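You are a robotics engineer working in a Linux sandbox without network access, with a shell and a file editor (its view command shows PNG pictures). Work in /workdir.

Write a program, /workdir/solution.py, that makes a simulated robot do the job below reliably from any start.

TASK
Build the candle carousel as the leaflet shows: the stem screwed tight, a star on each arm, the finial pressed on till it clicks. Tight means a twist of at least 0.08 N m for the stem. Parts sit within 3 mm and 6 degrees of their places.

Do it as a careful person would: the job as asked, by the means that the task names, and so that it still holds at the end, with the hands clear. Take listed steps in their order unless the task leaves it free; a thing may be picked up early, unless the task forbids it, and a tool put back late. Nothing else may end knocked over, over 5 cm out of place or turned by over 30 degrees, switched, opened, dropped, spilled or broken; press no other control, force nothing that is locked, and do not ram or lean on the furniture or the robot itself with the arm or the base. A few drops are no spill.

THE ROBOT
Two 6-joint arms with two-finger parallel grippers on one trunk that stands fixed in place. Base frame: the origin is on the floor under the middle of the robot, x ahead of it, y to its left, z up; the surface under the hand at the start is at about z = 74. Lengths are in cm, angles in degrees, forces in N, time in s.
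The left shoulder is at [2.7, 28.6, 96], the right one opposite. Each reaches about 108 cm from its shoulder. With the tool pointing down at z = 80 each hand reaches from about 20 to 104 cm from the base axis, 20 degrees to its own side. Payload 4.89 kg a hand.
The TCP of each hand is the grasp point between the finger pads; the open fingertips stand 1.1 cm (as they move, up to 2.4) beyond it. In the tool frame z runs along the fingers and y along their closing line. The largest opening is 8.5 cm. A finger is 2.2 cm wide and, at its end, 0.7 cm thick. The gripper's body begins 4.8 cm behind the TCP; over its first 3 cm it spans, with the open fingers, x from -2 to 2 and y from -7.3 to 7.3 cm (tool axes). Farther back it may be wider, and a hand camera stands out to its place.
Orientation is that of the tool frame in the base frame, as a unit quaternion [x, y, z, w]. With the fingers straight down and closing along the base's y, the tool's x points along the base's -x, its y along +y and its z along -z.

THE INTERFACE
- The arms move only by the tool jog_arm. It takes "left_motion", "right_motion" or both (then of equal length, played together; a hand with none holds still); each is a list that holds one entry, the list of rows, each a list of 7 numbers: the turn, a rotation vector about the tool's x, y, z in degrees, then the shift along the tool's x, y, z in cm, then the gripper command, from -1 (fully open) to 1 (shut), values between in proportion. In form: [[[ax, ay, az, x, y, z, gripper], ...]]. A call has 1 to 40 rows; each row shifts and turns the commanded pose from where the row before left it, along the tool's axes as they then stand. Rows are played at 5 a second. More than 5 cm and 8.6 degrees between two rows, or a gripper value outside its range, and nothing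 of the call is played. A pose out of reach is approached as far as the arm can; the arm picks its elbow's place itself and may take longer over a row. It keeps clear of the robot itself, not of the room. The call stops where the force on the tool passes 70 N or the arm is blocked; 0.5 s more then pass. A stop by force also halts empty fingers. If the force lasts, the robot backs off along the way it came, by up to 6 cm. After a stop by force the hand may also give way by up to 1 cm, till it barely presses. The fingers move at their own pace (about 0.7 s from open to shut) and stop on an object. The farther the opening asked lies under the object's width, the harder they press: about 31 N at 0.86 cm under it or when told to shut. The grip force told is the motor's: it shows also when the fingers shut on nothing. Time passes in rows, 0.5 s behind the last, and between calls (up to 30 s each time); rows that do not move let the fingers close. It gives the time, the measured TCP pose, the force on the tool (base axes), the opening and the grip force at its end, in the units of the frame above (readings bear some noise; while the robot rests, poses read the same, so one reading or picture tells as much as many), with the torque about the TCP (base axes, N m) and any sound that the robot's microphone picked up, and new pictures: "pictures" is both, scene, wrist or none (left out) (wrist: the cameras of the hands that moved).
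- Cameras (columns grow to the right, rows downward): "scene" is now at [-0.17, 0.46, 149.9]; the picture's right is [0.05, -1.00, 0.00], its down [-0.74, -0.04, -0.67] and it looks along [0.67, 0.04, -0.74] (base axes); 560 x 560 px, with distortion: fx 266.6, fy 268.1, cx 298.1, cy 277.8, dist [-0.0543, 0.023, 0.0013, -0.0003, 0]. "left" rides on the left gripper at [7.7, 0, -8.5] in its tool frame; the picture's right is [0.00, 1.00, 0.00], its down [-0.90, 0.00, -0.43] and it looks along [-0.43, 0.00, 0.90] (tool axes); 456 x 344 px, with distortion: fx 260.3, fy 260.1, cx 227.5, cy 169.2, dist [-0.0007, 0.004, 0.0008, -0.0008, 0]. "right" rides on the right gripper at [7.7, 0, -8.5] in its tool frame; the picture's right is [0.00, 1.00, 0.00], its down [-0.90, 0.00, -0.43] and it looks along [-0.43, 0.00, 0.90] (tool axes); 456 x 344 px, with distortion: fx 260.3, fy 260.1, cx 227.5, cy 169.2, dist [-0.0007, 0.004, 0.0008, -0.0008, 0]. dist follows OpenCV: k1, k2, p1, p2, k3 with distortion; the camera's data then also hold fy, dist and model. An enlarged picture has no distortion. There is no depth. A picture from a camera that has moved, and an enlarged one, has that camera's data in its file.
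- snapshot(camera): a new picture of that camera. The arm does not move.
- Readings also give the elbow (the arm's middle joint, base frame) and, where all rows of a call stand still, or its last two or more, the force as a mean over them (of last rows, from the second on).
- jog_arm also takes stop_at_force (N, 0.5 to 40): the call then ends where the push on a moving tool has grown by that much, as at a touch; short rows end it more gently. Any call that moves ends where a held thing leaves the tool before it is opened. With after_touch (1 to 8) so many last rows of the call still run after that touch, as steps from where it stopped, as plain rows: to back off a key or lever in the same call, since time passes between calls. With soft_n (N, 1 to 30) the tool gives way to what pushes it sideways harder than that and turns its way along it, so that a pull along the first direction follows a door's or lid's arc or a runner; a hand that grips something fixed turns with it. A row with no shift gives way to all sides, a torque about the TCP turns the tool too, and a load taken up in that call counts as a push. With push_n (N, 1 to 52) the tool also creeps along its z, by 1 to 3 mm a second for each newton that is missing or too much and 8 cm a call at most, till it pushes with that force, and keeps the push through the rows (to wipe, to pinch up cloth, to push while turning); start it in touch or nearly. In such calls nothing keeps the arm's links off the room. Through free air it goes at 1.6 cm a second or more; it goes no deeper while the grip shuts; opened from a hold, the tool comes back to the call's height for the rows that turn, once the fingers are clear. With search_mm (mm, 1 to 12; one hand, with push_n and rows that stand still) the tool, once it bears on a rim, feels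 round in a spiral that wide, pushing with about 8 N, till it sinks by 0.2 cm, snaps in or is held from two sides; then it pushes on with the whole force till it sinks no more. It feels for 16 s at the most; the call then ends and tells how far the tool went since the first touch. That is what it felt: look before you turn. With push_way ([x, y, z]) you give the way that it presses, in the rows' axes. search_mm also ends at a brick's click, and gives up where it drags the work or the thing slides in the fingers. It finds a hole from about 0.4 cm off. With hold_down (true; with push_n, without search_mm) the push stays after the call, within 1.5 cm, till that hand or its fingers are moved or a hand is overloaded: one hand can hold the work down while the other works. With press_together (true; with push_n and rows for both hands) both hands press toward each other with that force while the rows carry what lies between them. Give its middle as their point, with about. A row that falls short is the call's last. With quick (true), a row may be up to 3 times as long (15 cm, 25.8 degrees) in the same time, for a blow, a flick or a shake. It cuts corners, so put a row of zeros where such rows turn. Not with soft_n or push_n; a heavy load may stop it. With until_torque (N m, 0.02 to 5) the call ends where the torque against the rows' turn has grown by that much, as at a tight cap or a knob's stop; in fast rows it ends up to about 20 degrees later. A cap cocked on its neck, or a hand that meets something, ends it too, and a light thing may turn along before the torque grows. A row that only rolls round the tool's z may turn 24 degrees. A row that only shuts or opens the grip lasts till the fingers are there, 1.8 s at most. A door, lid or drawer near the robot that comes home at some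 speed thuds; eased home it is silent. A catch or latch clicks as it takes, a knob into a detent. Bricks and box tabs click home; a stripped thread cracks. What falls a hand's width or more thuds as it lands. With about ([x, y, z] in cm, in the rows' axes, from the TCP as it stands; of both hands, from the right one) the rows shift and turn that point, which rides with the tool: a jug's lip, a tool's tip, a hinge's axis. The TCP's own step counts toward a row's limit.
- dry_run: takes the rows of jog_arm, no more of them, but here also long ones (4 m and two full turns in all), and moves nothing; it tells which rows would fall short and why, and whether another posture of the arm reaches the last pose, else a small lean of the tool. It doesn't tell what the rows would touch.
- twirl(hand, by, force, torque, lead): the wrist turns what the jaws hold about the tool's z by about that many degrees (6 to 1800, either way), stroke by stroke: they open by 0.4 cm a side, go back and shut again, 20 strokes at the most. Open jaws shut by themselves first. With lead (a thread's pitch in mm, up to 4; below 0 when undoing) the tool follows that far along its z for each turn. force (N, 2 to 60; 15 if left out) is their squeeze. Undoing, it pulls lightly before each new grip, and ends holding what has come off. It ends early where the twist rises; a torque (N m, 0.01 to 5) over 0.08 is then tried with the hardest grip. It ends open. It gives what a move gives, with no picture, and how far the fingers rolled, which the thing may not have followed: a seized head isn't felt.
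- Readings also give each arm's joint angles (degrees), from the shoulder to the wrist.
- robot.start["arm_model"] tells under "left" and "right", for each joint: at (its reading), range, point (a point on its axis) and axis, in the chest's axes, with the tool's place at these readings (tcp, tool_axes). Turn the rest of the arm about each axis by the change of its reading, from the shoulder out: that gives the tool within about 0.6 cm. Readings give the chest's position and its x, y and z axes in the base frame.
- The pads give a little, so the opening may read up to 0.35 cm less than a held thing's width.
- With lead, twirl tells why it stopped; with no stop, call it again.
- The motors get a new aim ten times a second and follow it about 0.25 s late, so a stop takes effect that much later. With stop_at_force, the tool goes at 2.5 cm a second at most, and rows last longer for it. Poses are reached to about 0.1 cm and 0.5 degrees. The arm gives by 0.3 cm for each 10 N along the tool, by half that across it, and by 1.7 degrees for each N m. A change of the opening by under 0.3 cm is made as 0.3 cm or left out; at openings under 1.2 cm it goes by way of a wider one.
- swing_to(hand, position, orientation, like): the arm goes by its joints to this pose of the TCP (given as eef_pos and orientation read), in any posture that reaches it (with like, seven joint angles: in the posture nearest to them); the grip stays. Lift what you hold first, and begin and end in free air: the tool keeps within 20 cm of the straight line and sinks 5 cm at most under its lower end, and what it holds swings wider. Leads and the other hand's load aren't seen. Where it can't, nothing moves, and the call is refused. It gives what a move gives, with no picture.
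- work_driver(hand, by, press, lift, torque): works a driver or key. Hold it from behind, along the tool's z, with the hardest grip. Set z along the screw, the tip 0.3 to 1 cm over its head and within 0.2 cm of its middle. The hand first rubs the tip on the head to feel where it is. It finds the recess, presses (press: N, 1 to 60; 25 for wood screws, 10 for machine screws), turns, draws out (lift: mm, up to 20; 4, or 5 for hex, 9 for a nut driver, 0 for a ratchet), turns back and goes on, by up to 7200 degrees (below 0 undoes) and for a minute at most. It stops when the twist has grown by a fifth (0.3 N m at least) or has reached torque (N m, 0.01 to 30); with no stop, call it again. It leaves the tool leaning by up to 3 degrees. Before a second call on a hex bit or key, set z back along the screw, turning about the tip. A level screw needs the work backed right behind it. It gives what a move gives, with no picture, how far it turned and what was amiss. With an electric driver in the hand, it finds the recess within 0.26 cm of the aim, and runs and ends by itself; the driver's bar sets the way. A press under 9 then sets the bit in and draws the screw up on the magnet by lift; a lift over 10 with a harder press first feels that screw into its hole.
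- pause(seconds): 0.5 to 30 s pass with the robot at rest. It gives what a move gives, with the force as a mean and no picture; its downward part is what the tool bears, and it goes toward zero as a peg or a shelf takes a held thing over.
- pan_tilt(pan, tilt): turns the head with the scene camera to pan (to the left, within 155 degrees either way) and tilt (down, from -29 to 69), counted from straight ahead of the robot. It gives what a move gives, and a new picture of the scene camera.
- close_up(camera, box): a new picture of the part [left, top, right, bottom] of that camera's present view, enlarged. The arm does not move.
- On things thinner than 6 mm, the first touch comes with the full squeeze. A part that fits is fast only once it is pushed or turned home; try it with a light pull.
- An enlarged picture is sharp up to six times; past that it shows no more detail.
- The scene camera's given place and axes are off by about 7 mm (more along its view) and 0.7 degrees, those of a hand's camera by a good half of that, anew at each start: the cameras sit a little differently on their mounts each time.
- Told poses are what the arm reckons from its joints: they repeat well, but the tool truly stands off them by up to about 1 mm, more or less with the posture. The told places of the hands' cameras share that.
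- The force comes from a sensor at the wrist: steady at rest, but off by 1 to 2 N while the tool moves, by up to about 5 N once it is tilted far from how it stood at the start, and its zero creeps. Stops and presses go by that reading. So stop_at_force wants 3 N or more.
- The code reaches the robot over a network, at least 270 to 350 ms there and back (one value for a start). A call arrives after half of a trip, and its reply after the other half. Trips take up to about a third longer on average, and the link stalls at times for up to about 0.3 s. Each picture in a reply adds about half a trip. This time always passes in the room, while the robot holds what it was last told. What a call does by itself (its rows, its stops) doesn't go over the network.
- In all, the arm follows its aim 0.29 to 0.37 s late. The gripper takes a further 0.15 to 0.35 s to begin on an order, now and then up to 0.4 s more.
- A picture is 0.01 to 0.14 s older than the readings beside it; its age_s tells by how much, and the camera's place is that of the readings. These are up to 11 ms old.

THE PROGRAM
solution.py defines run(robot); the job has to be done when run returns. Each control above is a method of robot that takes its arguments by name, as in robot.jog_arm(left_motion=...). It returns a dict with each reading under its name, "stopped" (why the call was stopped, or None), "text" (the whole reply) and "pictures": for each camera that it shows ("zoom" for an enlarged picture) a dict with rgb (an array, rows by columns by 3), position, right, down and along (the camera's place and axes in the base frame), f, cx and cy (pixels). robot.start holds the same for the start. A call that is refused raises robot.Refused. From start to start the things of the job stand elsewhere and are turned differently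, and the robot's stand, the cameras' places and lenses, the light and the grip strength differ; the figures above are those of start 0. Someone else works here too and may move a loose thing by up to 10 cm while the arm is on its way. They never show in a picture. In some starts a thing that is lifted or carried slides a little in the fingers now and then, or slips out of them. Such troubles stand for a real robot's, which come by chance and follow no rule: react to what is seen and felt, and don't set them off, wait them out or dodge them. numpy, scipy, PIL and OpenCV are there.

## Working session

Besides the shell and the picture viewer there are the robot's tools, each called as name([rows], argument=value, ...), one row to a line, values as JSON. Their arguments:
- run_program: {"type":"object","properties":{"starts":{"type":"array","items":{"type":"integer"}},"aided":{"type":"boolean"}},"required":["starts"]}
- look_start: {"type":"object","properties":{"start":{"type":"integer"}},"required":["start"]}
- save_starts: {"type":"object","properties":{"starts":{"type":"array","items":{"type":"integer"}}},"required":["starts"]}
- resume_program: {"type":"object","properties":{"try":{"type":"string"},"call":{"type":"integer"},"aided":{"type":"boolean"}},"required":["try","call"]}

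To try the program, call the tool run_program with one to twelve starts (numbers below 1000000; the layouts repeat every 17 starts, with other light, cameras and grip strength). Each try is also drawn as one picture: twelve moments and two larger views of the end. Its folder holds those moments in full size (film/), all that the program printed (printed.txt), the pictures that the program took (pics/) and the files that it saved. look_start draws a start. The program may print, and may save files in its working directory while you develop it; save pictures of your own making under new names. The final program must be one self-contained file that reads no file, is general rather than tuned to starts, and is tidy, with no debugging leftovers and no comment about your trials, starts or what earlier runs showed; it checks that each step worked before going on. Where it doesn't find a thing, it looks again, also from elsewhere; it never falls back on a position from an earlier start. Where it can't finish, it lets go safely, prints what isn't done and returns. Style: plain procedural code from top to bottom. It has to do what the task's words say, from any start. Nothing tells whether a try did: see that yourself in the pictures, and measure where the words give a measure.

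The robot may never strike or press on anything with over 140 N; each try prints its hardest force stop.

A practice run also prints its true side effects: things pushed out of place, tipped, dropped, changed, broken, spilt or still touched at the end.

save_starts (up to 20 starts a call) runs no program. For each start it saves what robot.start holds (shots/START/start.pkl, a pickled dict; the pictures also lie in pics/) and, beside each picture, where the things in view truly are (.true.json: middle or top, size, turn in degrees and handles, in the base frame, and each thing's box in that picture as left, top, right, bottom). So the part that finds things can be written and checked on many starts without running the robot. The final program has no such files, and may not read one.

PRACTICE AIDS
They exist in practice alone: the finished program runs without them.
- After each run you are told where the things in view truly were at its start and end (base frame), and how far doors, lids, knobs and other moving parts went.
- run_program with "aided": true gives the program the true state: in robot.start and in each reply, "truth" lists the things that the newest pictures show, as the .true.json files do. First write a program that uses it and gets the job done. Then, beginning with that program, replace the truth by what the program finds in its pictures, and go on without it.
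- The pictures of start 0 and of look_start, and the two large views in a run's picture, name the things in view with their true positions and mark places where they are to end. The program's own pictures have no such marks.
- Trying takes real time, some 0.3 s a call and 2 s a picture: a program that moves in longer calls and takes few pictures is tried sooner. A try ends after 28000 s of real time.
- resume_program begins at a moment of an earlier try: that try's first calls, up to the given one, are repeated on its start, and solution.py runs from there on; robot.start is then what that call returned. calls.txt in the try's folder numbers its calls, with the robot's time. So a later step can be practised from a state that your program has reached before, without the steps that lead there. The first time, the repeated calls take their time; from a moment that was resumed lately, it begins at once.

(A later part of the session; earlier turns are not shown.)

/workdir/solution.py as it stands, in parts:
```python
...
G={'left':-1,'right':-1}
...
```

```bash
cd /workdir; cut -c1-260 runs/006_start0/printed.txt
```

```text
right go [75. -5. 92.] err [-0.02  0.05 -0.04] [ 0.09  0.14 -0.1 ] t 2.7 J [18.2, 36.3, 0.0, 82.7, 138.8, 89.3, -1.6]
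zero 3.9 [75.0, -4.96, 92.0] [-0.17, 0.97, 0.031, 0.172] [0.3, 0.7, -0.4] [-0.11, 0.05, -0.01] 8.51 0.1
zero 5.0 [75.0, -4.96, 92.0] [-0.17, 0.97, 0.031, 0.172] [0.5, 0.8, -0.5] [-0.12, 0.07, -0.01] 8.51 0.1
y+ 6.2 [75.0, -4.96, 92.0] [-0.17, 0.97, 0.031, 0.172] [0.4, 0.7, -0.4] [-0.12, 0.06, -0.01] 8.51 0.0
y+ 7.4 [75.0, -4.96, 92.0] [-0.17, 0.97, 0.031, 0.172] [0.6, 0.8, -0.5] [-0.12, 0.09, -0.01] 8.51 0.1
y+ 8.6 [75.0, -4.96, 92.0] [-0.17, 0.97, 0.031, 0.172] [0.4, 0.9, -0.6] [-0.14, 0.05, -0.02] 8.51 0.0
y+ 9.7 [75.0, -4.83, 91.99] [-0.17, 0.97, 0.03, 0.172] [0.3, 0.8, 0.1] [-0.12, 0.05, -0.02] 8.51 0.0
y- 10.9 [75.01, -4.84, 91.99] [-0.17, 0.97, 0.031, 0.172] [0.5, 0.9, 0.3] [-0.14, 0.08, -0.01] 8.51 0.0
y- 12.1 [75.01, -4.95, 92.01] [-0.17, 0.97, 0.031, 0.172] [0.5, 0.8, 0.3] [-0.13, 0.1, -0.02] 8.51 0.0
y- 13.3 [75.0, -4.95, 92.01] [-0.17, 0.97, 0.031, 0.172] [0.6, 0.7, 0.5] [-0.11, 0.12, -0.02] 8.51 0.2
y- 14.4 [75.0, -4.95, 92.01] [-0.17, 0.97, 0.031, 0.172] [0.5, 0.7, 0.2] [-0.11, 0.1, -0.02] 8.51 0.0
up 15.6 [74.08, -5.31, 94.82] [-0.17, 0.97, 0.031, 0.172] [0.1, 0.3, 0.2] [-0.07, 0.02, -0.01] 8.51 0.1
down 16.8 [75.0, -4.96, 92.05] [-0.17, 0.97, 0.031, 0.172] [0.2, 0.5, 0.4] [-0.08, 0.06, 0.03] 8.51 0.1
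up 18.0 [74.04, -5.34, 94.84] [-0.17, 0.97, 0.03, 0.172] [0.5, 0.9, -0.4] [-0.15, 0.06, -0.02] 8.51 0.0
down 19.2 [75.01, -4.95, 92.01] [-0.17, 0.97, 0.031, 0.171] [0.7, 0.3, 0.4] [-0.07, 0.12, -0.01] 8.51 0.0
pause 22.0 [75.0, -4.96, 92.01] [-0.17, 0.97, 0.031, 0.172] [0.5, 0.2, 0.4] [-0.06, 0.1, 0.0] 8.51 0.1
right grip 6 6.05 0.1 [0.5, 0.1, 0.4]
right grip 4 4.05 0.2 [0.5, 0.1, 0.6]
right grip 2.5 2.53 0.0 [0.3, 0.2, 0.5]
right grip 1.5 1.52 0.1 [0.3, 0.0, 0.7]
right grip 0 0.0 22.8 [0.5, 0.3, 0.4]
right grip 2.5 2.49 0.1 [0.4, 0.3, 0.4]
right go [91.39 -3.06 82.17] err [-0.05 -0.04  0.01] [-0.02  0.12 -0.11] t 36.6 J [15.9, 63.9, 0.0, 45.6, 129.4, 88.6, -3.7]
right go [91.39 -3.06 78.17] err [-0.    0.09 -0.08] [ 0.02 -0.11 -0.12] t 39.2 J [16.0, 66.8, 0.0, 46.2, 133.0, 88.6, -3.7]
 39.2 [91.39, -2.97, 78.09] [-0.17, 0.97, 0.03, 0.172] [-0.3, 0.9, 0.3] [-0.15, -0.01, -0.04] 2.49 0.0
right grip 0 0.0 25.3 [-0.2, 0.1, 0.2]
[{'name': 'carousel base', 'centre': [86.8, -0.5, 75.3], 'size': [14.2, 14.2, 2.7], 'yaw': -89.0, 'tilt': 0, 'foot_top_z': [74.0, 76.7]}, {'name': 'red tea light', 'centre': [74.1, -16.7, 74.7], 'size': [3.8, 3.8, 1.5], 'yaw': 152.0, 'tilt': 0, 'foot_top_z': [
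right go [91.39 -3.   79.1 ] err [0.06 0.01 0.06] [0.11 0.02 0.02] t 42.5 J [15.9, 66.2, 0.0, 45.9, 132.1, 88.4, -4.2]
 44.3 [91.45, -2.99, 79.14] [-0.174, 0.969, 0.032, 0.172] [0.4, 0.5, 0.1] [-0.1, 0.08, -0.01] 0.0 24.9
time: 44.3
left_eef_pos: [53.51, 16.62, 106.62]
left_orientation: [0.0, 1.0, 0.0, 0.0]
left_wrist_force: [1.1, -0.4, 0.1]
left_mean force: [0.92, -0.43, 0.17]
left_torque: [0.06, 0.16, -0.01]
left_finger_gap: 8.51
left_grip_force: 0.0
left_joint angles: [13.7, 5.0, 0.0, 96.1, 101.1, 90.0, 13.7]
left_elbow: [9.39, 40.41, 138.3]
right_eef_pos: [91.45, -2.99, 79.14]
right_orientation: [-0.174, 0.969, 0.032, 0.172]
right_wrist_force: [0.4, 0.5, 0.1]
right_mean force: [0.45, 0.46, 0.15]
right_torque: [-0.1, 0.08, -0.01]
right_finger_gap: 0.0
right_grip_force: 24.9
right_joint angles: [15.9, 66.2, 0.0, 45.9, 132.1, 88.4, -4.2]
right_elbow: [43.19, -30.7, 113.2]
chest position: [0.01, -0.01, 96.0]
chest axes: [[1.0, 0.0, 0.0], [0.0, 1.0, 0.0], [0.0, 0.0, 1.0]]
head pan, tilt: [3.1, 47.9]
right go [70.   0.  79.1] err [ 0.   -0.01 -0.03] [-0.14 -0.16 -0.08] t 47.5 J [19.1, 44.7, 0.0, 88.9, 149.1, 77.3, -39.1]
right go [70.   0.  77.8] err [ 0.01 -0.02  0.05] [-0.23  0.46 -0.06] t 48.9 J [19.1, 45.9, 0.0, 88.6, 149.4, 77.2, -39.1]
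 48.9 [70.01, -0.02, 77.85] [-0.492, 0.854, 0.087, 0.146] [0.4, -0.2, 1.3] [-0.06, 0.1, 0.04] 0.0 24.9
right grip 3 2.99 0.0 [0.4, -0.2, 1.1]
right go [70.   0.  90.1] err [-0.09 -0.02 -0.07] [ 0.07 -0.09 -0.11] t 52.5 J [19.1, 35.7, 0.0, 85.5, 136.3, 77.2, -39.0]
[{'name': 'carousel base', 'centre': [86.8, -0.5, 75.3], 'size': [14.2, 14.2, 2.7], 'yaw': -89.0, 'tilt': 0, 'foot_top_z': [74.0, 76.7]}, {'name': 'red tea light', 'centre': [74.1, -16.7, 74.7], 'size': [3.8, 3.8, 1.5], 'yaw': 152.0, 'tilt': 0, 'foot_top_z': [
```

```bash
cd /workdir; cat > lib1.py <<'EOF'
import numpy as np, cv2, pickle, time
from scipy.spatial.transform import Rotation as Rot
S={}; CMD={}; G={'left':-1,'right':-1}
UP=np.array([0,0,1.])
def note(r):
    if 'left_eef_pos' in r: S['r']=r
    if r.get('truth') and r.get('pictures'): S['truth']=r['truth']
    return r
def pose(h):
    r=S['r']
    return np.array(r[h+'_eef_pos'],float), Rot.from_quat(r[h+'_orientation']).as_matrix()
def begin(robot):
    S['robot']=robot; note(robot.start); S['t0']=time.time()
    if 'left_eef_pos' not in robot.start: note(robot.pause(seconds=0.5))
    for h in G:
        CMD[h]=pose(h)
        G[h]=1 if S['r'][h+'_grip_force']>5 else gv(S['r'][h+'_finger_gap'])
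def Rz(a): return Rot.from_euler('z',a,degrees=True).as_matrix()
def down(yaw=0,pitch=0):
    return Rz(yaw)@Rot.from_euler('y',-pitch,degrees=True).as_matrix()@np.diag([-1.,1,-1])
def gv(gap): return float(np.clip(1-2*gap/8.5,-1,1))
def show(h,tag=''):
    r=S['r']
    print(f"{tag:10s} t{r['time']} w{time.time()-S['t0']:.0f} {h} p{r[h+'_eef_pos']} F{r.get(h+'_mean force',r[h+'_wrist_force'])} T{r[h+'_torque']} gap {r[h+'_finger_gap']} g{r[h+'_grip_force']}", r['stopped'] or '', [l for l in r['text'].split('\n') if not l.startswith(('left_','right_','chest','head','time'))] or '')
def rows_to(h,p1,R1,step=4.0,ang=8.0):
    p0,R0=CMD[h]
    rv=Rot.from_matrix(R0.T@R1).as_rotvec(degrees=True)
    n=int(max(1,np.ceil(np.linalg.norm(p1-p0)/step),np.ceil(np.linalg.norm(rv)/ang)))
    rows=[];R=R0
    for i in range(n):
        rows.append([*(rv/n),*(R.T@(p1-p0)/n),G[h]])
        R=R@Rot.from_rotvec(rv/n,degrees=True).as_matrix()
    return [[float(x) for x in r] for r in rows]
def jog(h,rows,**k):
    r=note(S['robot'].jog_arm(**{h+'_motion':[rows]},**k))
    p,R=CMD[h]
    for w in rows:
        p=p+R@np.array(w[3:6]); R=R@Rot.from_rotvec(w[:3],degrees=True).as_matrix()
    CMD[h]=(p,R)
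    if r['stopped'] or 'push_n' in k or 'soft_n' in k or np.linalg.norm(p-pose(h)[0])>0.4: CMD[h]=pose(h)
    return r
def go(h,p,R=None,step=4.0,tag='go',**k):
    p=np.array(p,float)
    if R is None: R=CMD[h][1]
    rows=rows_to(h,p,R,step)
    for i in range(0,len(rows),40):
        r=jog(h,rows[i:i+40],**k)
    q,Q=pose(h)
    show(h,tag); print('      err',(q-p).round(2),Rot.from_matrix(Q@R.T).as_rotvec(degrees=True).round(2),'J',r[h+'_joint angles'])
    return r
def by(h,d,**k): return go(h,CMD[h][0]+np.array(d,float),**k)
def grip(h,gap):
    G[h]=gv(gap)
    r=jog(h,[[0,0,0,0,0,0,G[h]]]); show(h,f'grip {gap}')
    return r
def rest(h,t=0.5):
    note(S['robot'].pause(seconds=t)); show(h,'pause')
def ext(gap): return np.interp(gap,[0,1.5,2.5,4,6,8.5],[2.4,2.38,2.33,2.2,1.85,1.1])
def tcp_for(tip,R,gap): return np.array(tip,float)-ext(gap)*R[:,2]
CAM=np.array([7.7,0,-8.5]);AX=np.array([-0.43,0,0.903]);DN=np.array([-0.903,0,-0.43])
def look_pose(target,dist,yaw,pitch,up=0):
    R=down(yaw,pitch)
    d=AX-np.tan(np.radians(up))*DN; d/=np.linalg.norm(d)
    return np.array(target)-R@(CAM+d*dist),R
def zoom_at(h,target,size):
    p,R=pose(h)
    q=R.T@(np.array(target)-p)-CAM
    z=q@AX; u=227.5+260.3*q[1]/z; v=169.2+260.3*(q@DN)/z
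    w=min(456,max(76,260.3*size/z)); hh=w*344/456
    u=np.clip(u,w/2,456-w/2); v=np.clip(v,hh/2,344-hh/2)
    return note(S['robot'].close_up(camera=h,box=[int(u-w/2),int(v-hh/2),int(u+w/2),int(v+hh/2)]))
def snap(c): return note(S['robot'].snapshot(camera=c))
def truth(name,near=None):
    L=[t for t in S['truth'] if name in t['name']]
    if near is not None: L.sort(key=lambda t:np.linalg.norm(np.array(t['centre'][:2])-np.array(near)[:2]))
    if L: print('   truth',name,L[0]['centre'],L[0]['yaw'],L[0]['tilt'],L[0]['foot_top_z'])
    else: print('   truth',name,'not seen')
    return L[0] if L else None
def xy(t,z): return np.array([*t['centre'][:2],z])
def dirn(a): return np.array([np.cos(np.radians(a)),np.sin(np.radians(a)),0])
EOF
cat lib1.py > solution.py; cat >> solution.py <<'EOF'
def run(robot):
    begin(robot)
    T0=S['truth']
    h='right'
    b=truth('base'); R=down(20,20)
    G[h]=gv(3)
    go(h,tcp_for(xy(b,83),R,0),R)
    for k in range(2):
        snap(h); b=truth('base')
        go(h,tcp_for(xy(b,79),R,0),R)
    go(h,tcp_for(xy(b,76.0),R,0),R,stop_at_force=4)
    grip(h,0); rest(h)
    z=CMD[h][0][2]
    by(h,[0,0,1]); rest(h); snap(h); truth('base')
    R=down(35,20)
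    go(h,tcp_for([72,0,77],R,0),R,step=2); snap(h); truth('base')
    by(h,[0,0,-1.3],stop_at_force=6)
    grip(h,3); by(h,[0,0,10]); G[h]=gv(6)
    snap(h); b=truth('base')
    for k,c in enumerate([t for t in T0 if 'tea' in t['name']]):
        R=down(0,15); G[h]=gv(6)
        go(h,tcp_for(xy(c,84),R,3.8),R)
        for j in range(2):
            snap(h); c=truth('tea',c['centre'])
            go(h,tcp_for(xy(c,78),R,3.8),R)
        go(h,tcp_for(xy(c,74.85),R,3.8),R,stop_at_force=4)
        grip(h,0); by(h,[0,0,6]); rest(h); zoom_at(h,pose(h)[0]+2.5*R[:,2],8); truth('tea',pose(h)[0])
        a=b['yaw']+90+120*k
        cup=xy(b,0)+4.6*dirn(a)
        yaw=(a+90)%180-90
        R=down(yaw,15)
        go(h,tcp_for(cup+[0,0,78.5],R,3.8),R)
        go(h,tcp_for(cup+[0,0,75.0],R,3.8),R,step=0.3,stop_at_force=4); rest(h)
        grip(h,5); by(h,[0,0,8]); snap(h); truth('tea',cup); b=truth('base')
    go(h,[65,-30,100],down())
    h='left'
    s=[t for t in T0 if 'stem' in t['name']][0]
    R=down(-20,0); G[h]=gv(4)
    go(h,xy(s,97),R)
    for j in range(2):
        snap(h); s=truth('stem')
        go(h,xy(s,94),R)
    go(h,xy(s,86.3),R,stop_at_force=4)
    grip(h,0); rest(h); by(h,[0,0,4],step=1); rest(h); snap(h); truth('stem')
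    go(h,xy(b,91),R); snap(h); truth('stem'); b=truth('base')
    go(h,xy(b,88.3),R); zoom_at(h,xy(b,77),8)
    go(h,xy(b,86.3),R,step=0.15,stop_at_force=4); rest(h); zoom_at(h,xy(b,77),8); truth('stem')
    grip(h,4); rest(h,2); snap(h); truth('stem')
EOF
```

```text
(no output)
```

run_program(starts=[0], aided=true)

```text
start 0: the program ran to its end; ended at 130 s after 87 calls; force stops 0; side effects: none; picture: runs/007_start0/film.png
truly, at the start (base frame, cm): carousel base middle [92.1, -2.8, 75.3], turned -89.0 degrees; red tea light middle [74.1, -16.7, 74.7], turned 152.0 degrees; red tea light middle [79.8, -24.3, 74.7], turned -152.0 degrees; red tea light middle [72.0, -29.3, 74.7], turned 176.0 degrees; three-armed crown middle [80.8, 22.2, 76.1], turned -93.0 degrees; star charm middle [92.9, -17.5, 78.9], turned -175.0 degrees; star charm middle [93.5, -24.5, 78.9], turned -175.0 degrees; star charm middle [94.0, -31.5, 78.9], turned -175.0 degrees; fan wheel middle [83.1, 34.1, 76.4], turned -93.0 degrees; stem middle [81.9, 12.2, 82.7], turned 177.0 degrees; finial middle [78.0, -40.1, 75.3], turned 167.0 degrees; peg board middle [82.5, 23.1, 75.4], turned -93.0 degrees
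truly, at the end (base frame, cm): carousel base middle [72.0, 0.0, 75.3], turned -73.0 degrees; red tea light middle [76.4, 1.3, 76.0], turned 169.0 degrees; red tea light middle [68.7, 3.0, 75.6], turned 165.0 degrees; red tea light middle [70.9, -4.3, 75.6], turned -110.0 degrees; three-armed crown middle [80.8, 22.2, 76.1], turned -93.0 degrees; star charm middle [92.9, -17.5, 78.9], turned -175.0 degrees; star charm middle [93.5, -24.5, 78.9], turned -175.0 degrees; star charm middle [94.0, -31.5, 78.9], turned -175.0 degrees; stem middle [72.0, 0.0, 83.5], turned 177.0 degrees; finial middle [78.0, -40.1, 75.3], turned 167.0 degrees; peg board middle [82.5, 23.1, 75.4], turned -93.0 degrees; star stand middle [93.7, -24.5, 77.6], turned -85.0 degrees
19] J [12.1, 51.1, 0.0, 57.0, 108.2, 90.2, -7.7]
grip 0     t111.1 w151 left p[81.89, 12.18, 86.31] F[0.95, -0.03, 0.0] T[0.01, 0.14, -0.01] gap 1.47 g30.2  ["left joints allow a turn about the tool's z of: [160.0, -180.0]"]
pause      t112.5 w153 left p[81.89, 12.18, 86.31] F[0.94, -0.08, 0.01] T[0.03, 0.13, -0.01] gap 1.47 g30.9  
go         t114.2 w156 left p[81.9, 12.16, 90.26] F[0.4, -0.1, -1.8] T[0.02, 0.07, -0.02] gap 1.47 g30.5  ["left joints allow a turn about the tool's z of: [160.0, -180.0]"]
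      err [ 0.   -0.04 -0.04] [ 0.09 -0.13 -0.28] J [12.1, 49.5, 0.0, 54.1, 103.6, 90.2, -8.2]
pause      t115.5 w158 left p[81.9, 12.16, 90.25] F[0.53, 0.02, -1.95] T[-0.01, 0.07, -0.01] gap 1.47 g30.8  
   truth stem [81.9, 12.2, 86.7] 177.0 0 [79.1, 94.3]
go         t117.9 w163 left p[71.96, -0.07, 91.01] F[0.6, -0.5, -1.1] T[0.04, 0.11, -0.02] gap 1.47 g30.9  ["left joints allow a turn about the tool's z of: [170.0, -170.0]"]
      err [-0.04 -0.07  0.01] [ 0.    0.   -0.28] J [22.6, 44.0, 0.0, 62.7, 106.8, 89.9, 2.4]
   truth stem [72.0, 0.0, 87.4] 177.0 1 [79.9, 95.0]
   truth base [72.0, 0.0, 75.3] -73.0 0 [74.0, 76.7]
go         t119.5 w166 left p[72.0, -0.06, 88.28] F[0.7, -0.6, -1.1] T[0.07, 0.1, 0.01] gap 1.47 g30.3  ["left joints allow a turn about the tool's z of: [170.0, -170.0]"]
      err [ 0.   -0.06 -0.02] [-0.23  0.04 -0.28] J [22.6, 45.4, 0.0, 64.6, 109.9, 89.8, 2.3]
go         t123.0 w170 left p[71.99, -0.03, 87.04] F[0.7, -0.4, -2.5] T[0.07, 0.08, -0.01] gap 1.47 g30.5 stopped in row 11 (left hand): the force on the tool changed by as much as was asked; the commanded pose now lies on the row's line, as far along as the tool got ["left joints allow a turn about the tool's z of: [170.0, -170.0]", "stopped in row 11 (left hand): the force on the tool changed by as much as was asked; the commanded pose now lies on the row's line, as far along as the tool got"]
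      err [-0.01 -0.03  0.74] [-0.11  0.02 -0.28] J [22.6, 46.0, 0.0, 65.4, 111.4, 89.9, 2.3]
pause      t124.3 w173 left p[71.99, -0.03, 87.04] F[0.47, -0.45, -2.91] T[0.09, 0.06, 0.01] gap 1.47 g30.4  
   truth stem [72.0, 0.0, 83.5] 177.0 0 [75.9, 91.0]
grip 4     t126.6 w176 left p[71.99, -0.03, 87.04] F[0.48, -0.12, -0.85] T[0.03, 0.13, 0.0] gap 4.0 g0.1  ["left joints allow a turn about the tool's z of: [170.0, -170.0]"]
pause      t129.4 w178 left p[71.99, -0.03, 87.04] F[0.56, 0.0, -0.21] T[-0.01, 0.09, 0.0] gap 4.0 g0.0  
   truth stem [72.0, 0.0, 83.5] 177.0 0 [75.9, 91.0]
```

```bash
cd /workdir; grep -v "^      err" runs/007_start0/printed.txt | cut -c1-220 | head -70
```

```text
   truth base [92.1, -2.8, 75.3] -89.0 0 [74.0, 76.7]
go         t3.1 w3 right p[91.3, -3.02, 85.3] F[0.6, 1.0, 0.5] T[-0.18, 0.1, 0.0] gap 3.04 g0.1  ["right joints allow a turn about the tool's z of: [170.0, -170.0]"]
   truth base [92.1, -2.8, 75.3] -89.0 0 [74.0, 76.7]
go         t5.0 w5 right p[91.35, -3.05, 81.24] F[-0.1, 1.3, 0.5] T[-0.2, 0.02, -0.05] gap 3.04 g0.0  ["right joints allow a turn about the tool's z of: [170.0, -170.0]"]
   truth base [92.1, -2.8, 75.3] -89.0 0 [74.0, 76.7]
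go         t6.6 w8 right p[91.35, -3.06, 81.25] F[-0.07, 1.42, 0.42] T[-0.23, 0.01, -0.05] gap 3.04 g0.0  ["right joints allow a turn about the tool's z of: [170.0, -170.0]"]
go         t8.8 w10 right p[91.37, -3.05, 78.27] F[0.5, 0.9, 0.4] T[-0.18, 0.11, -0.01] gap 3.04 g0.1  ["right joints allow a turn about the tool's z of: [170.0, -170.0]"]
grip 0     t10.6 w11 right p[91.37, -3.05, 78.28] F[0.47, 0.81, 0.63] T[-0.13, 0.1, -0.01] gap 0.55 g29.6  ["right joints allow a turn about the tool's z of: [170.0, -170.0]"]
pause      t11.9 w14 right p[91.37, -3.05, 78.28] F[0.49, 0.86, 0.83] T[-0.12, 0.14, -0.01] gap 0.55 g29.5  
go         t13.3 w16 right p[91.32, -3.06, 79.06] F[-0.3, 0.8, -11.8] T[-0.17, 0.07, -0.05] gap 0.55 g29.3  ["right joints allow a turn about the tool's z of: [170.0, -170.0]"]
pause      t14.6 w18 right p[91.38, -3.07, 79.23] F[-0.04, 0.81, -11.37] T[-0.16, 0.07, -0.04] gap 0.55 g30.0  
   truth base [92.1, -2.8, 76.3] -89.0 0 [74.9, 77.6]
go         t18.3 w24 right p[71.34, -0.49, 79.22] F[0.6, 0.8, -10.8] T[-0.19, 0.21, -0.01] gap 0.55 g30.0  ["right joints allow a turn about the tool's z of: [180.0, -160.0]"]
   truth base [72.0, 0.0, 76.3] -73.0 0 [74.9, 77.7]
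go         t20.5 w29 right p[71.34, -0.45, 78.28] F[1.7, 1.1, -7.8] T[-0.24, 0.07, -0.08] gap 0.55 g29.8 stopped in row 1 (right hand): the force on the tool changed by as much as was asked; the commanded pose now lies o
grip 3     t22.5 w31 right p[71.34, -0.45, 78.29] F[-0.81, 0.51, -1.62] T[-0.15, 0.03, -0.02] gap 2.99 g0.1  ["right joints allow a turn about the tool's z of: [180.0, -160.0]"]
go         t24.1 w32 right p[71.41, -0.47, 88.27] F[0.4, 0.9, -0.1] T[-0.16, 0.05, -0.02] gap 2.99 g0.0  ["right joints allow a turn about the tool's z of: [180.0, -160.0]"]
   truth base [72.0, 0.0, 75.3] -73.0 0 [74.0, 76.7]
go         t26.6 w36 right p[73.53, -16.77, 86.1] F[0.1, 0.6, 0.3] T[-0.09, 0.05, -0.03] gap 6.01 g0.1  ["right joints allow a turn about the tool's z of: [160.0, -180.0]"]
   truth tea [74.1, -16.7, 74.7] 152.0 0 [74.0, 75.5]
go         t28.4 w39 right p[73.49, -16.74, 80.17] F[0.4, 0.3, -0.1] T[-0.07, 0.07, 0.01] gap 6.01 g0.0  ["right joints allow a turn about the tool's z of: [160.0, -180.0]"]
   truth tea [74.1, -16.7, 74.7] 152.0 0 [74.0, 75.5]
go         t30.1 w42 right p[73.5, -16.75, 80.18] F[0.39, 0.41, -0.07] T[-0.11, 0.08, -0.01] gap 6.01 g0.1  ["right joints allow a turn about the tool's z of: [160.0, -180.0]"]
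go         t32.3 w45 right p[73.52, -16.73, 76.96] F[0.1, 0.3, 0.0] T[-0.05, 0.03, 0.0] gap 6.01 g0.0  ["right joints allow a turn about the tool's z of: [160.0, -180.0]"]
grip 0     t34.8 w48 right p[73.52, -16.73, 76.97] F[0.09, 0.2, 0.35] T[-0.02, 0.06, 0.01] gap 3.76 g30.6  ["right joints allow a turn about the tool's z of: [160.0, -180.0]"]
go         t36.1 w50 right p[73.49, -16.74, 82.97] F[-0.3, 0.5, -1.0] T[-0.08, -0.06, -0.01] gap 3.76 g30.6  ["right joints allow a turn about the tool's z of: [160.0, -180.0]"]
pause      t37.5 w52 right p[73.5, -16.73, 82.96] F[-0.22, 0.55, -0.94] T[-0.09, -0.07, -0.02] gap 3.76 g30.6  
   truth tea [74.1, -16.7, 80.8] 152.0 0 [80.0, 81.5]
go         t40.1 w57 right p[75.84, 1.2, 80.61] F[0.2, -0.3, 0.1] T[0.01, 0.04, 0.02] gap 3.76 g30.6  ["right joints allow a turn about the tool's z of: [170.0, -180.0]"]
go         t43.0 w61 right p[75.89, 1.18, 78.45] F[0.7, 0.7, 1.3] T[-0.1, 0.06, 0.0] gap 3.76 g30.8 stopped in row 10 (right hand): the force on the tool changed by as much as was asked; the commanded pose now lies on th
pause      t44.3 w64 right p[75.89, 1.17, 78.45] F[0.44, 0.65, 0.72] T[-0.1, 0.06, -0.01] gap 3.76 g31.0  
grip 5     t45.7 w66 right p[75.89, 1.17, 78.45] F[0.42, 0.52, 0.4] T[-0.12, 0.07, -0.01] gap 5.04 g0.1  ["right joints allow a turn about the tool's z of: [170.0, -180.0]"]
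go         t47.0 w67 right p[75.85, 1.17, 86.46] F[0.4, 0.3, -0.3] T[-0.07, 0.06, 0.0] gap 5.04 g0.0  ["right joints allow a turn about the tool's z of: [170.0, -180.0]"]
   truth tea [76.4, 1.3, 76.0] 169.0 12 [74.8, 77.2]
   truth base [72.0, 0.0, 75.3] -73.0 0 [74.0, 76.7]
go         t49.9 w71 right p[79.19, -24.33, 86.18] F[0.3, 1.0, -0.3] T[-0.17, 0.05, -0.03] gap 6.05 g0.0  ["right joints allow a turn about the tool's z of: [170.0, -170.0]"]
   truth tea [79.8, -24.3, 74.7] -152.0 0 [74.0, 75.5]
go         t51.8 w74 right p[79.17, -24.29, 80.2] F[-0.3, 0.8, 0.5] T[-0.14, 0.0, -0.02] gap 6.05 g0.0  ["right joints allow a turn about the tool's z of: [170.0, -170.0]"]
   truth tea [79.8, -24.3, 74.7] -152.0 0 [74.0, 75.5]
go         t53.4 w76 right p[79.16, -24.3, 80.21] F[-0.23, 0.75, 0.63] T[-0.14, 0.01, -0.01] gap 6.05 g0.0  ["right joints allow a turn about the tool's z of: [170.0, -170.0]"]
go         t55.7 w78 right p[79.15, -24.28, 77.09] F[0.2, 0.2, 0.4] T[-0.02, 0.02, 0.01] gap 6.05 g0.1  ["right joints allow a turn about the tool's z of: [170.0, -170.0]"]
grip 0     t58.1 w82 right p[79.15, -24.28, 77.08] F[0.22, 0.22, 0.4] T[-0.04, 0.0, 0.01] gap 3.76 g30.6  ["right joints allow a turn about the tool's z of: [170.0, -170.0]"]
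go         t59.5 w84 right p[79.12, -24.28, 83.05] F[0.4, 0.1, -0.6] T[-0.02, 0.04, 0.0] gap 3.76 g30.9  ["right joints allow a turn about the tool's z of: [170.0, -170.0]"]
pause      t60.8 w86 right p[79.13, -24.28, 83.03] F[0.38, 0.12, -0.67] T[-0.03, 0.04, -0.01] gap 3.76 g31.1  
   truth tea [79.8, -24.3, 80.7] -152.0 0 [80.0, 81.5]
go         t64.0 w92 right p[68.1, 3.54, 80.67] F[0.0, 0.1, -0.7] T[-0.02, -0.01, 0.0] gap 3.76 g30.8  ["right joints allow a turn about the tool's z of: [100.0, -240.0]"]
go         t67.2 w96 right p[68.19, 3.55, 78.0] F[0.9, -0.2, 0.9] T[0.07, -0.03, 0.02] gap 3.76 g30.5 stopped in row 12 (right hand): the force on the tool changed by as much as was asked; the commanded pose now lies on 
pause      t68.5 w98 right p[68.19, 3.54, 78.01] F[0.69, -0.13, 0.43] T[0.05, -0.03, 0.01] gap 3.76 g30.1  
grip 5     t70.1 w100 right p[68.11, 3.52, 78.02] F[0.49, -0.2, 0.06] T[0.05, -0.01, 0.01] gap 5.04 g0.0  ["right joints allow a turn about the tool's z of: [100.0, -240.0]"]
go         t71.5 w101 right p[68.09, 3.58, 86.03] F[0.1, 0.5, -1.0] T[-0.13, 0.01, -0.01] gap 5.04 g0.1  ["right joints allow a turn about the tool's z of: [100.0, -240.0]"]
   truth tea [68.7, 3.0, 75.6] 165.0 0 [74.9, 76.4]
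   truth base [72.0, 0.0, 75.3] -73.0 0 [74.0, 76.7]
go         t74.7 w105 right p[71.16, -29.32, 86.28] F[-0.6, 0.3, 0.3] T[-0.06, -0.06, 0.0] gap 6.05 g0.1  ["right joints allow a turn about the tool's z of: [170.0, -170.0]"]
   truth tea [72.0, -29.3, 74.7] 176.0 0 [74.0, 75.5]
go         t76.6 w108 right p[71.22, -29.26, 80.28] F[-0.4, -0.2, 0.3] T[0.01, -0.06, 0.02] gap 6.05 g0.0  ["right joints allow a turn about the tool's z of: [170.0, -170.0]"]
   truth tea [72.0, -29.3, 74.7] 176.0 0 [74.0, 75.5]
go         t78.3 w110 right p[71.21, -29.27, 80.28] F[-0.5, -0.3, 0.52] T[0.04, -0.06, 0.03] gap 6.05 g0.0  ["right joints allow a turn about the tool's z of: [170.0, -170.0]"]
go         t80.5 w112 right p[71.25, -29.28, 77.08] F[0.1, 0.3, 0.3] T[-0.07, 0.06, 0.0] gap 6.05 g0.0  ["right joints allow a turn about the tool's z of: [170.0, -170.0]"]
grip 0     t82.3 w114 right p[71.25, -29.29, 77.12] F[-0.05, 0.28, 0.76] T[-0.07, -0.01, -0.01] gap 3.81 g30.6  ["right joints allow a turn about the tool's z of: [170.0, -170.0]"]
go         t83.6 w116 right p[71.22, -29.26, 83.07] F[-0.4, -0.1, -0.6] T[-0.02, -0.06, 0.0] gap 3.81 g30.8  ["right joints allow a turn about the tool's z of: [170.0, -170.0]"]
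pause      t85.0 w118 right p[71.22, -29.26, 83.07] F[-0.32, -0.02, -0.65] T[-0.01, -0.08, 0.02] gap 3.81 g30.8  
   truth tea [72.0, -29.3, 80.7] 176.0 1 [79.9, 81.5]
go         t88.4 w122 right p[70.7, -5.03, 80.68] F[-0.2, -0.1, 0.7] T[-0.03, -0.01, -0.02] gap 3.81 g31.2  ["right joints allow a turn about the tool's z of: [230.0, -110.0]"]
go         t91.3 w127 right p[70.8, -5.02, 78.47] F[0.9, 0.3, 0.6] T[-0.09, -0.01, -0.01] gap 3.81 g31.7 stopped in row 10 (right hand): the force on the tool changed by as much as was asked; the commanded pose now lies 
pause      t92.6 w129 right p[70.8, -5.01, 78.48] F[0.5, 0.13, 0.98] T[-0.07, 0.0, -0.01] gap 3.81 g30.7  
grip 5     t94.4 w131 right p[70.71, -5.01, 78.49] F[0.52, 0.28, 0.72] T[-0.05, -0.03, -0.02] gap 5.04 g0.1  ["right joints allow a turn about the tool's z of: [230.0, -110.0]"]
go         t95.8 w133 right p[70.69, -5.08, 86.5] F[0.1, 0.1, -0.3] T[0.0, 0.0, -0.01] gap 5.04 g0.1  ["right joints allow a turn about the tool's z of: [230.0, -110.0]"]
   truth tea [70.9, -4.3, 75.6] -110.0 0 [74.9, 76.4]
   truth base [72.0, 0.0, 75.3] -73.0 0 [74.0, 76.7]
go         t99.4 w138 right p[64.88, -30.11, 100.01] F[0.2, 0.1, 0.1] T[0.0, 0.03, -0.02] gap 5.04 g0.0  ["right joints allow a turn about the tool's z of: [170.0, -170.0]"]
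```

```bash
cd /workdir; python3 - <<'EOF'
s=open('lib1.py').read()
a=s.index('def show'); b=s.index('def rows_to')
s=s[:a]+'''def show(h,tag=''):
    r=S['r']
    ex=[l[:160] for l in r['text'].split('\\n') if not l.startswith(('left_','right_','chest','head','time','left joints','right joints','stopped in row'))]
    print(f"{tag:8s} t{r['time']} {h[0]} p{r[h+'_eef_pos']} F{r.get(h+'_mean force',r[h+'_wrist_force'])} T{r[h+'_torque']} gap {r[h+'_finger_gap']} g{r[h+'_grip_force']}".replace(', ',' '), (r['stopped'] or '')[:70], ex or '')
'''+s[b:]
s=s.replace("""show(h,tag); print('      err',(q-p).round(2),Rot.from_matrix(Q@R.T).as_rotvec(degrees=True).round(2),'J',r[h+'_joint angles'])""","""
    if k or np.linalg.norm(q-p)>0.2 or tag!='go': show(h,tag)
    if np.linalg.norm(q-p)>0.2 and not k: print('      err',(q-p).round(2),Rot.from_matrix(Q@R.T).as_rotvec(degrees=True).round(2),'J',r[h+'_joint angles'])""")
open('lib1.py','w').write(s)
EOF
tail -3 runs/007_start0/calls.txt
cat lib1.py > solution.py; cat >> solution.py <<'EOF'
def creep(h,dz,n):
    for i in range(n):
        by(h,[0,0,-dz],tag='creep')
        r=S['r']
        if r[h+'_wrist_force'][2]>6: break
def run(robot):
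    begin(robot)
    h='left'
    by(h,[0,0,0.3])
    for i in range(3):
        r=note(robot.twirl(hand=h,by=1440,force=15,torque=0.15,lead=1.0)); show(h,'twirl'); print(r['text'][-400:])
        snap(h); truth('stem'); truth('base')
        if 'twist' in r['text']: break
    CMD[h]=pose(h); G[h]=gv(4)
    grip(h,4)
    by(h,[0,0,10])
    snap(h); st=truth('stem'); top=st['foot_top_z'][1]
    R=down(-3,15)
    c=np.array([81.9+0.5,22.2-0.03,0])
    go(h,tcp_for(c+[0,0,97],R,1.6),R)
    go(h,tcp_for(c+[0,0,81],R,1.6),R); snap(h); t=truth('crown')
    zoom_at(h,c+[0,0,76.5],6)
    c=xy(t,0)+1.6*dirn(t['yaw']+90); print(c)
    go(h,tcp_for(c+[0,0,78],R,1.6),R)
    go(h,tcp_for(c+[0,0,76.15],R,1.6),R,stop_at_force=4)
    grip(h,0); by(h,[0,0,3],step=0.7,tag='lift'); rest(h); snap(h); truth('crown'); zoom_at(h,c+[0,0,79.5],6)
    by(h,[0,0,14])
    R=down(35-3,15)
    go(h,tcp_for(xy(st,top+0.95+0.6),R,1.6),R); rest(h); zoom_at(h,xy(st,top),7); t=truth('crown')
    print('hub',xy(t,0)+1.6*dirn(t['yaw']+90))
    creep(h,0.3,5)
    go(h,tcp_for(xy(st,top-5.3+0.95),R,1.6),R,step=0.3,stop_at_force=4); rest(h); snap(h); truth('crown')
    grip(h,3); by(h,[0,0,8]); rest(h,2); snap(h); truth('crown')
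EOF
```

```text
85 126.6 s jog_arm
86 129.4 s pause
87 129.7 s snapshot
```

resume_program(try="runs/007_start0", call=87, aided=true)

```text
start 0: the program ran to its end; ended at 265 s after 35 calls; force stops 0; side effects: none; picture: runs/008_start0/film.png
truly, at the start (base frame, cm): carousel base middle [92.1, -2.8, 75.3], turned -89.0 degrees; red tea light middle [74.1, -16.7, 74.7], turned 152.0 degrees; red tea light middle [79.8, -24.3, 74.7], turned -152.0 degrees; red tea light middle [72.0, -29.3, 74.7], turned 176.0 degrees; three-armed crown middle [80.8, 22.2, 76.1], turned -93.0 degrees; star charm middle [92.9, -17.5, 78.9], turned -175.0 degrees; star charm middle [93.5, -24.5, 78.9], turned -175.0 degrees; star charm middle [94.0, -31.5, 78.9], turned -175.0 degrees; fan wheel middle [83.1, 34.1, 76.4], turned -93.0 degrees; stem middle [81.9, 12.2, 82.7], turned 177.0 degrees; finial middle [78.0, -40.1, 75.3], turned 167.0 degrees; peg board middle [82.5, 23.1, 75.4], turned -93.0 degrees
truly, at the end (base frame, cm): carousel base middle [72.0, 0.0, 75.3], turned -73.0 degrees; red tea light middle [76.3, 1.3, 76.0], turned 170.0 degrees; red tea light middle [68.7, 3.0, 75.6], turned 165.0 degrees; red tea light middle [70.9, -4.3, 75.6], turned -110.0 degrees; three-armed crown middle [70.7, -0.9, 86.5], turned -58.0 degrees; star charm middle [92.9, -17.5, 78.9], turned -175.0 degrees; star charm middle [93.5, -24.5, 78.9], turned -175.0 degrees; star charm middle [94.0, -31.5, 78.9], turned -175.0 degrees; fan wheel middle [83.1, 34.1, 76.4], turned -93.0 degrees; stem middle [72.0, 0.0, 83.2], turned 177.0 degrees; finial middle [78.0, -40.1, 75.3], turned 167.0 degrees; peg board middle [82.5, 23.2, 75.4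], turned -93.0 degrees; star stand middle [93.7, -24.5, 77.6], turned -85.0 degrees
 wrist rose to the torque asked for ['fingers rolled: 41.0', 'strokes: 2', 'stopped: the twist at the wrist rose to the torque asked for']
]
right_torque: [-0.01, 0.04, 0.01]
right_finger_gap: 5.04
right_grip_force: 0.1
right_joint angles: [-1.5, 15.6, 0.0, 93.5, 109.4, 90.0, -1.6]
right_elbow: [17.4, -41.62, 136.89]
chest position: [0.01, -0.01, 96.0]
chest axes: [[1.0, 0.0, 0.0], [0.0, 1.0, 0.0], [0.0, 0.0, 1.0]]
head pan, tilt: [3.1, 47.9]
fingers rolled: 41.0
strokes: 2
stopped: the twist at the wrist rose to the torque asked for
   truth stem [72.0, 0.0, 83.2] 177.0 0 [75.6, 90.7]
   truth base [72.0, 0.0, 75.3] -73.0 0 [74.0, 76.7]
grip 4   t222.9 l p[71.99 -0.02 87.24] F[0.46 -0.55 -0.21] T[0.09 0.06 0.01] gap 4.05 g0.0  
   truth stem [72.0, 0.0, 83.2] 177.0 0 [75.6, 90.7]
   truth crown [80.8, 22.2, 76.1] -93.0 0 [75.2, 77.0]
[82.39780726 22.11626247  0.        ]
go       t234.8 l p[81.73 22.24 78.51] F[-0.2 -0.3 0.9] T[0.06 0.01 0.01] gap 4.05 g0.0  
grip 0   t236.6 l p[81.72 22.24 78.51] F[-0.15 -0.39 0.75] T[-0.01 0.0 -0.01] gap 1.61 g30.4  
lift     t238.6 l p[81.69 22.14 81.48] F[0.1 -0.3 0.3] T[0.07 0.06 -0.01] gap 1.61 g30.5  
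pause    t239.9 l p[81.71 22.14 81.49] F[0.11 -0.32 0.3] T[0.09 0.07 0.01] gap 1.61 g31.1  
   truth crown [80.8, 22.2, 79.1] -93.0 0 [78.2, 80.0]
pause    t246.4 l p[71.48 -0.33 94.6] F[0.92 -0.62 0.75] T[0.06 0.16 0.02] gap 1.61 g31.0  
   truth crown [70.7, -0.8, 92.2] -58.0 1 [91.2, 93.2]
hub [7.20568770e+01 4.78708228e-02 0.00000000e+00]
creep    t248.1 l p[71.49 -0.33 94.27] F[1.0 -1.0 0.7] T[0.13 0.19 0.05] gap 1.61 g30.5  
creep    t249.3 l p[71.48 -0.33 93.96] F[1.2 -0.6 1.0] T[0.08 0.23 0.04] gap 1.61 g31.0  
creep    t250.5 l p[71.47 -0.33 93.72] F[-0.6 -1.9 0.2] T[0.2 0.14 0.06] gap 1.61 g30.6  
creep    t251.7 l p[71.47 -0.35 93.5] F[-2.4 -1.8 2.0] T[0.18 0.26 0.07] gap 1.61 g30.8  
creep    t252.8 l p[71.45 -0.36 93.12] F[0.5 -1.6 0.6] T[0.23 0.22 0.07] gap 1.61 g31.0  
go       t257.0 l p[71.46 -0.37 88.93] F[0.9 -1.0 1.0] T[0.17 0.15 0.05] gap 1.61 g30.6 stopped in row 15 (left hand): the force on the tool changed by as muc 
pause    t258.3 l p[71.46 -0.37 88.93] F[0.7 -1.29 0.55] T[0.19 0.12 0.04] gap 1.61 g30.7  
   truth crown [70.7, -0.9, 86.5] -58.0 1 [85.5, 87.5]
grip 3   t260.4 l p[71.46 -0.37 88.94] F[0.79 -1.28 0.48] T[0.18 0.15 0.05] gap 2.99 g0.0  
pause    t264.6 l p[71.43 -0.4 96.96] F[0.94 -0.54 0.8] T[0.09 0.15 0.02] gap 2.99 g0.0  
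   truth crown [70.7, -0.9, 86.5] -58.0 0 [85.6, 87.4]
```

```bash
cd /workdir; ls runs; cat $(ls -d runs/* | tail -1)/printed.txt | cut -c1-420 | head -70
```

```text
002_start0
003_start0
004_start0
005_start0
006_start0
007_start0
008_start0
twirl    t196.6 l p[71.9 -0.05 87.2] F[0.48 -0.13 0.14] T[0.03 0.08 -0.02] gap 2.4 g0.0  ['fingers rolled: 1050.0', 'strokes: 7']
orce: [0.1, 0.2, -0.2]
right_mean force: [0.1, -0.04, -0.19]
right_torque: [-0.03, 0.01, 0.01]
right_finger_gap: 5.04
right_grip_force: 0.1
right_joint angles: [-1.5, 15.6, 0.0, 93.5, 109.4, 90.0, -1.6]
right_elbow: [17.4, -41.62, 136.89]
chest position: [0.01, -0.01, 96.0]
chest axes: [[1.0, 0.0, 0.0], [0.0, 1.0, 0.0], [0.0, 0.0, 1.0]]
head pan, tilt: [3.1, 47.9]
fingers rolled: 1050.0
strokes: 7
   truth stem [72.0, 0.0, 83.2] -152.0 0 [75.6, 90.7]
   truth base [72.0, 0.0, 75.3] -73.0 0 [74.0, 76.7]
twirl    t220.8 l p[71.99 -0.02 87.23] F[0.45 -0.46 -0.2] T[0.09 0.09 -0.01] gap 2.31 g0.1 the twist at the wrist rose to the torque asked for ['fingers rolled: 41.0', 'strokes: 2', 'stopped: the twist at the wrist rose to the torque asked for']
]
right_torque: [-0.01, 0.04, 0.01]
right_finger_gap: 5.04
right_grip_force: 0.1
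right_joint angles: [-1.5, 15.6, 0.0, 93.5, 109.4, 90.0, -1.6]
right_elbow: [17.4, -41.62, 136.89]
chest position: [0.01, -0.01, 96.0]
chest axes: [[1.0, 0.0, 0.0], [0.0, 1.0, 0.0], [0.0, 0.0, 1.0]]
head pan, tilt: [3.1, 47.9]
fingers rolled: 41.0
strokes: 2
stopped: the twist at the wrist rose to the torque asked for
   truth stem [72.0, 0.0, 83.2] 177.0 0 [75.6, 90.7]
   truth base [72.0, 0.0, 75.3] -73.0 0 [74.0, 76.7]
grip 4   t222.9 l p[71.99 -0.02 87.24] F[0.46 -0.55 -0.21] T[0.09 0.06 0.01] gap 4.05 g0.0  
   truth stem [72.0, 0.0, 83.2] 177.0 0 [75.6, 90.7]
   truth crown [80.8, 22.2, 76.1] -93.0 0 [75.2, 77.0]
[82.39780726 22.11626247  0.        ]
go       t234.8 l p[81.73 22.24 78.51] F[-0.2 -0.3 0.9] T[0.06 0.01 0.01] gap 4.05 g0.0  
grip 0   t236.6 l p[81.72 22.24 78.51] F[-0.15 -0.39 0.75] T[-0.01 0.0 -0.01] gap 1.61 g30.4  
lift     t238.6 l p[81.69 22.14 81.48] F[0.1 -0.3 0.3] T[0.07 0.06 -0.01] gap 1.61 g30.5  
pause    t239.9 l p[81.71 22.14 81.49] F[0.11 -0.32 0.3] T[0.09 0.07 0.01] gap 1.61 g31.1  
   truth crown [80.8, 22.2, 79.1] -93.0 0 [78.2, 80.0]
pause    t246.4 l p[71.48 -0.33 94.6] F[0.92 -0.62 0.75] T[0.06 0.16 0.02] gap 1.61 g31.0  
   truth crown [70.7, -0.8, 92.2] -58.0 1 [91.2, 93.2]
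hub [7.20568770e+01 4.78708228e-02 0.00000000e+00]
creep    t248.1 l p[71.49 -0.33 94.27] F[1.0 -1.0 0.7] T[0.13 0.19 0.05] gap 1.61 g30.5  
creep    t249.3 l p[71.48 -0.33 93.96] F[1.2 -0.6 1.0] T[0.08 0.23 0.04] gap 1.61 g31.0  
creep    t250.5 l p[71.47 -0.33 93.72] F[-0.6 -1.9 0.2] T[0.2 0.14 0.06] gap 1.61 g30.6  
creep    t251.7 l p[71.47 -0.35 93.5] F[-2.4 -1.8 2.0] T[0.18 0.26 0.07] gap 1.61 g30.8  
creep    t252.8 l p[71.45 -0.36 93.12] F[0.5 -1.6 0.6] T[0.23 0.22 0.07] gap 1.61 g31.0  
go       t257.0 l p[71.46 -0.37 88.93] F[0.9 -1.0 1.0] T[0.17 0.15 0.05] gap 1.61 g30.6 stopped in row 15 (left hand): the force on the tool changed by as muc 
pause    t258.3 l p[71.46 -0.37 88.93] F[0.7 -1.29 0.55] T[0.19 0.12 0.04] gap 1.61 g30.7  
   truth crown [70.7, -0.9, 86.5] -58.0 1 [85.5, 87.5]
grip 3   t260.4 l p[71.46 -0.37 88.94] F[0.79 -1.28 0.48] T[0.18 0.15 0.05] gap 2.99 g0.0  
pause    t264.6 l p[71.43 -0.4 96.96] F[0.94 -0.54 0.8] T[0.09 0.15 0.02] gap 2.99 g0.0  
   truth crown [70.7, -0.9, 86.5] -58.0 0 [85.6, 87.4]
```

```bash
cd /workdir; tail -1 runs/008_start0/calls.txt
cat lib1.py > solution.py; cat >> solution.py <<'EOF'
def creep(h,dz,n,lim=6):
    for i in range(n):
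        by(h,[0,0,-dz],tag='creep')
        r=S['r']
        if r[h+'_wrist_force'][2]>lim: break
def run(robot):
    begin(robot)
    go('left',[62,30,102],down())
    h='right'
    C=np.array([72,0,0.])
    stars=[[92.9,-17.5],[93.5,-24.5],[94,-31.5]]
    for k,a in enumerate([332,92,212]):
        R=down(5,15); G[h]=gv(3.2)
        s=np.array([*stars[k],0])+0.2*dirn(5)
        go(h,tcp_for(s+[0,0,95],R,1.2),R)
        go(h,tcp_for(s+[0,0,84],R,1.2),R); zoom_at(h,s+[0,0,80],9); truth('star charm',s)
        go(h,tcp_for(s+[0,0,80.9],R,1.2),R,stop_at_force=4)
        grip(h,0); by(h,[0,0,2.5],step=0.7,tag='lift'); zoom_at(h,s+[0,0,82],9); truth('star charm',s)
        by(h,[0,0,12])
        yaw=(a-180+180)%360-180
        R=down(yaw,15)
        go(h,tcp_for(C+6.4*dirn(a)+[0,0,95],R,1.2),R)
        snap(h); t=truth('crown'); a2=a+(t['yaw']+58)
        pin=C+6.4*dirn(a2)
        go(h,tcp_for(pin+[0,0,87.6+0.6],R,1.2),R); zoom_at(h,pin+[0,0,86.5],9); truth('star charm',pin)
        creep(h,0.25,7,3)
        grip(h,3); by(h,[0,0,7]); rest(h,1); zoom_at(h,C+[0,0,86],22); truth('star charm',pin); truth('crown')
        R=down(5,15)
        go(h,[70,-22,99],R)
    h='left'
    R=down(-3,15); G[h]=gv(3)
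    c=np.array([83.1,34.1,0])
    go(h,tcp_for(c+[0,0,92],R,1.6),R)
    go(h,tcp_for(c+[0,0,80],R,1.6),R); zoom_at(h,c+[0,0,77],12); truth('fan')
    go(h,tcp_for(c+[0,0,76.85],R,1.6),R,stop_at_force=4)
    grip(h,0); by(h,[0,0,3],step=0.7,tag='lift'); zoom_at(h,c+[0,0,80],12); truth('fan')
    by(h,[0,0,14])
    R=down(-13,15)
    go(h,tcp_for(C+[0,0,90.7+1.65+0.5],R,1.6),R); zoom_at(h,C+[0,0,91],12); truth('fan')
    creep(h,0.3,4)
    go(h,tcp_for(C+[0,0,87.2+1.65],R,1.6),R,step=0.3,stop_at_force=4); 
    grip(h,3); by(h,[0,0,8]); rest(h,1); zoom_at(h,C+[0,0,88],20); truth('fan'); truth('crown')
    go('left',[62,30,102],down())
    h='right'
    R=down(20,0); G[h]=gv(3.5)
    c=np.array([78,-40.1,0])
    go(h,tcp_for(c+[0,0,92],R,1.6),R)
    go(h,tcp_for(c+[0,0,79],R,1.6),R); zoom_at(h,c+[0,0,75],6); t=truth('finial'); c=xy(t,0)
    go(h,tcp_for(c+[0,0,78],R,1.6),R)
    go(h,tcp_for(c+[0,0,74.5],R,1.6),R,stop_at_force=4)
    grip(h,0); by(h,[0,0,3],tag='lift'); zoom_at(h,c+[0,0,78],6); truth('finial')
    by(h,[0,0,17])
    go(h,tcp_for(C+[0,0,90.7+0.5+0.4],R,1.6),R); zoom_at(h,C+[0,0,91],6); truth('finial')
    creep(h,0.15,14,22)
    zoom_at(h,C+[0,0,91],6); truth('finial')
    grip(h,3); by(h,[0,0,8]); rest(h,1); zoom_at(h,C+[0,0,88],20); truth('finial');truth('fan'); truth('crown')
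EOF
```

```text
122 264.9 s snapshot
```

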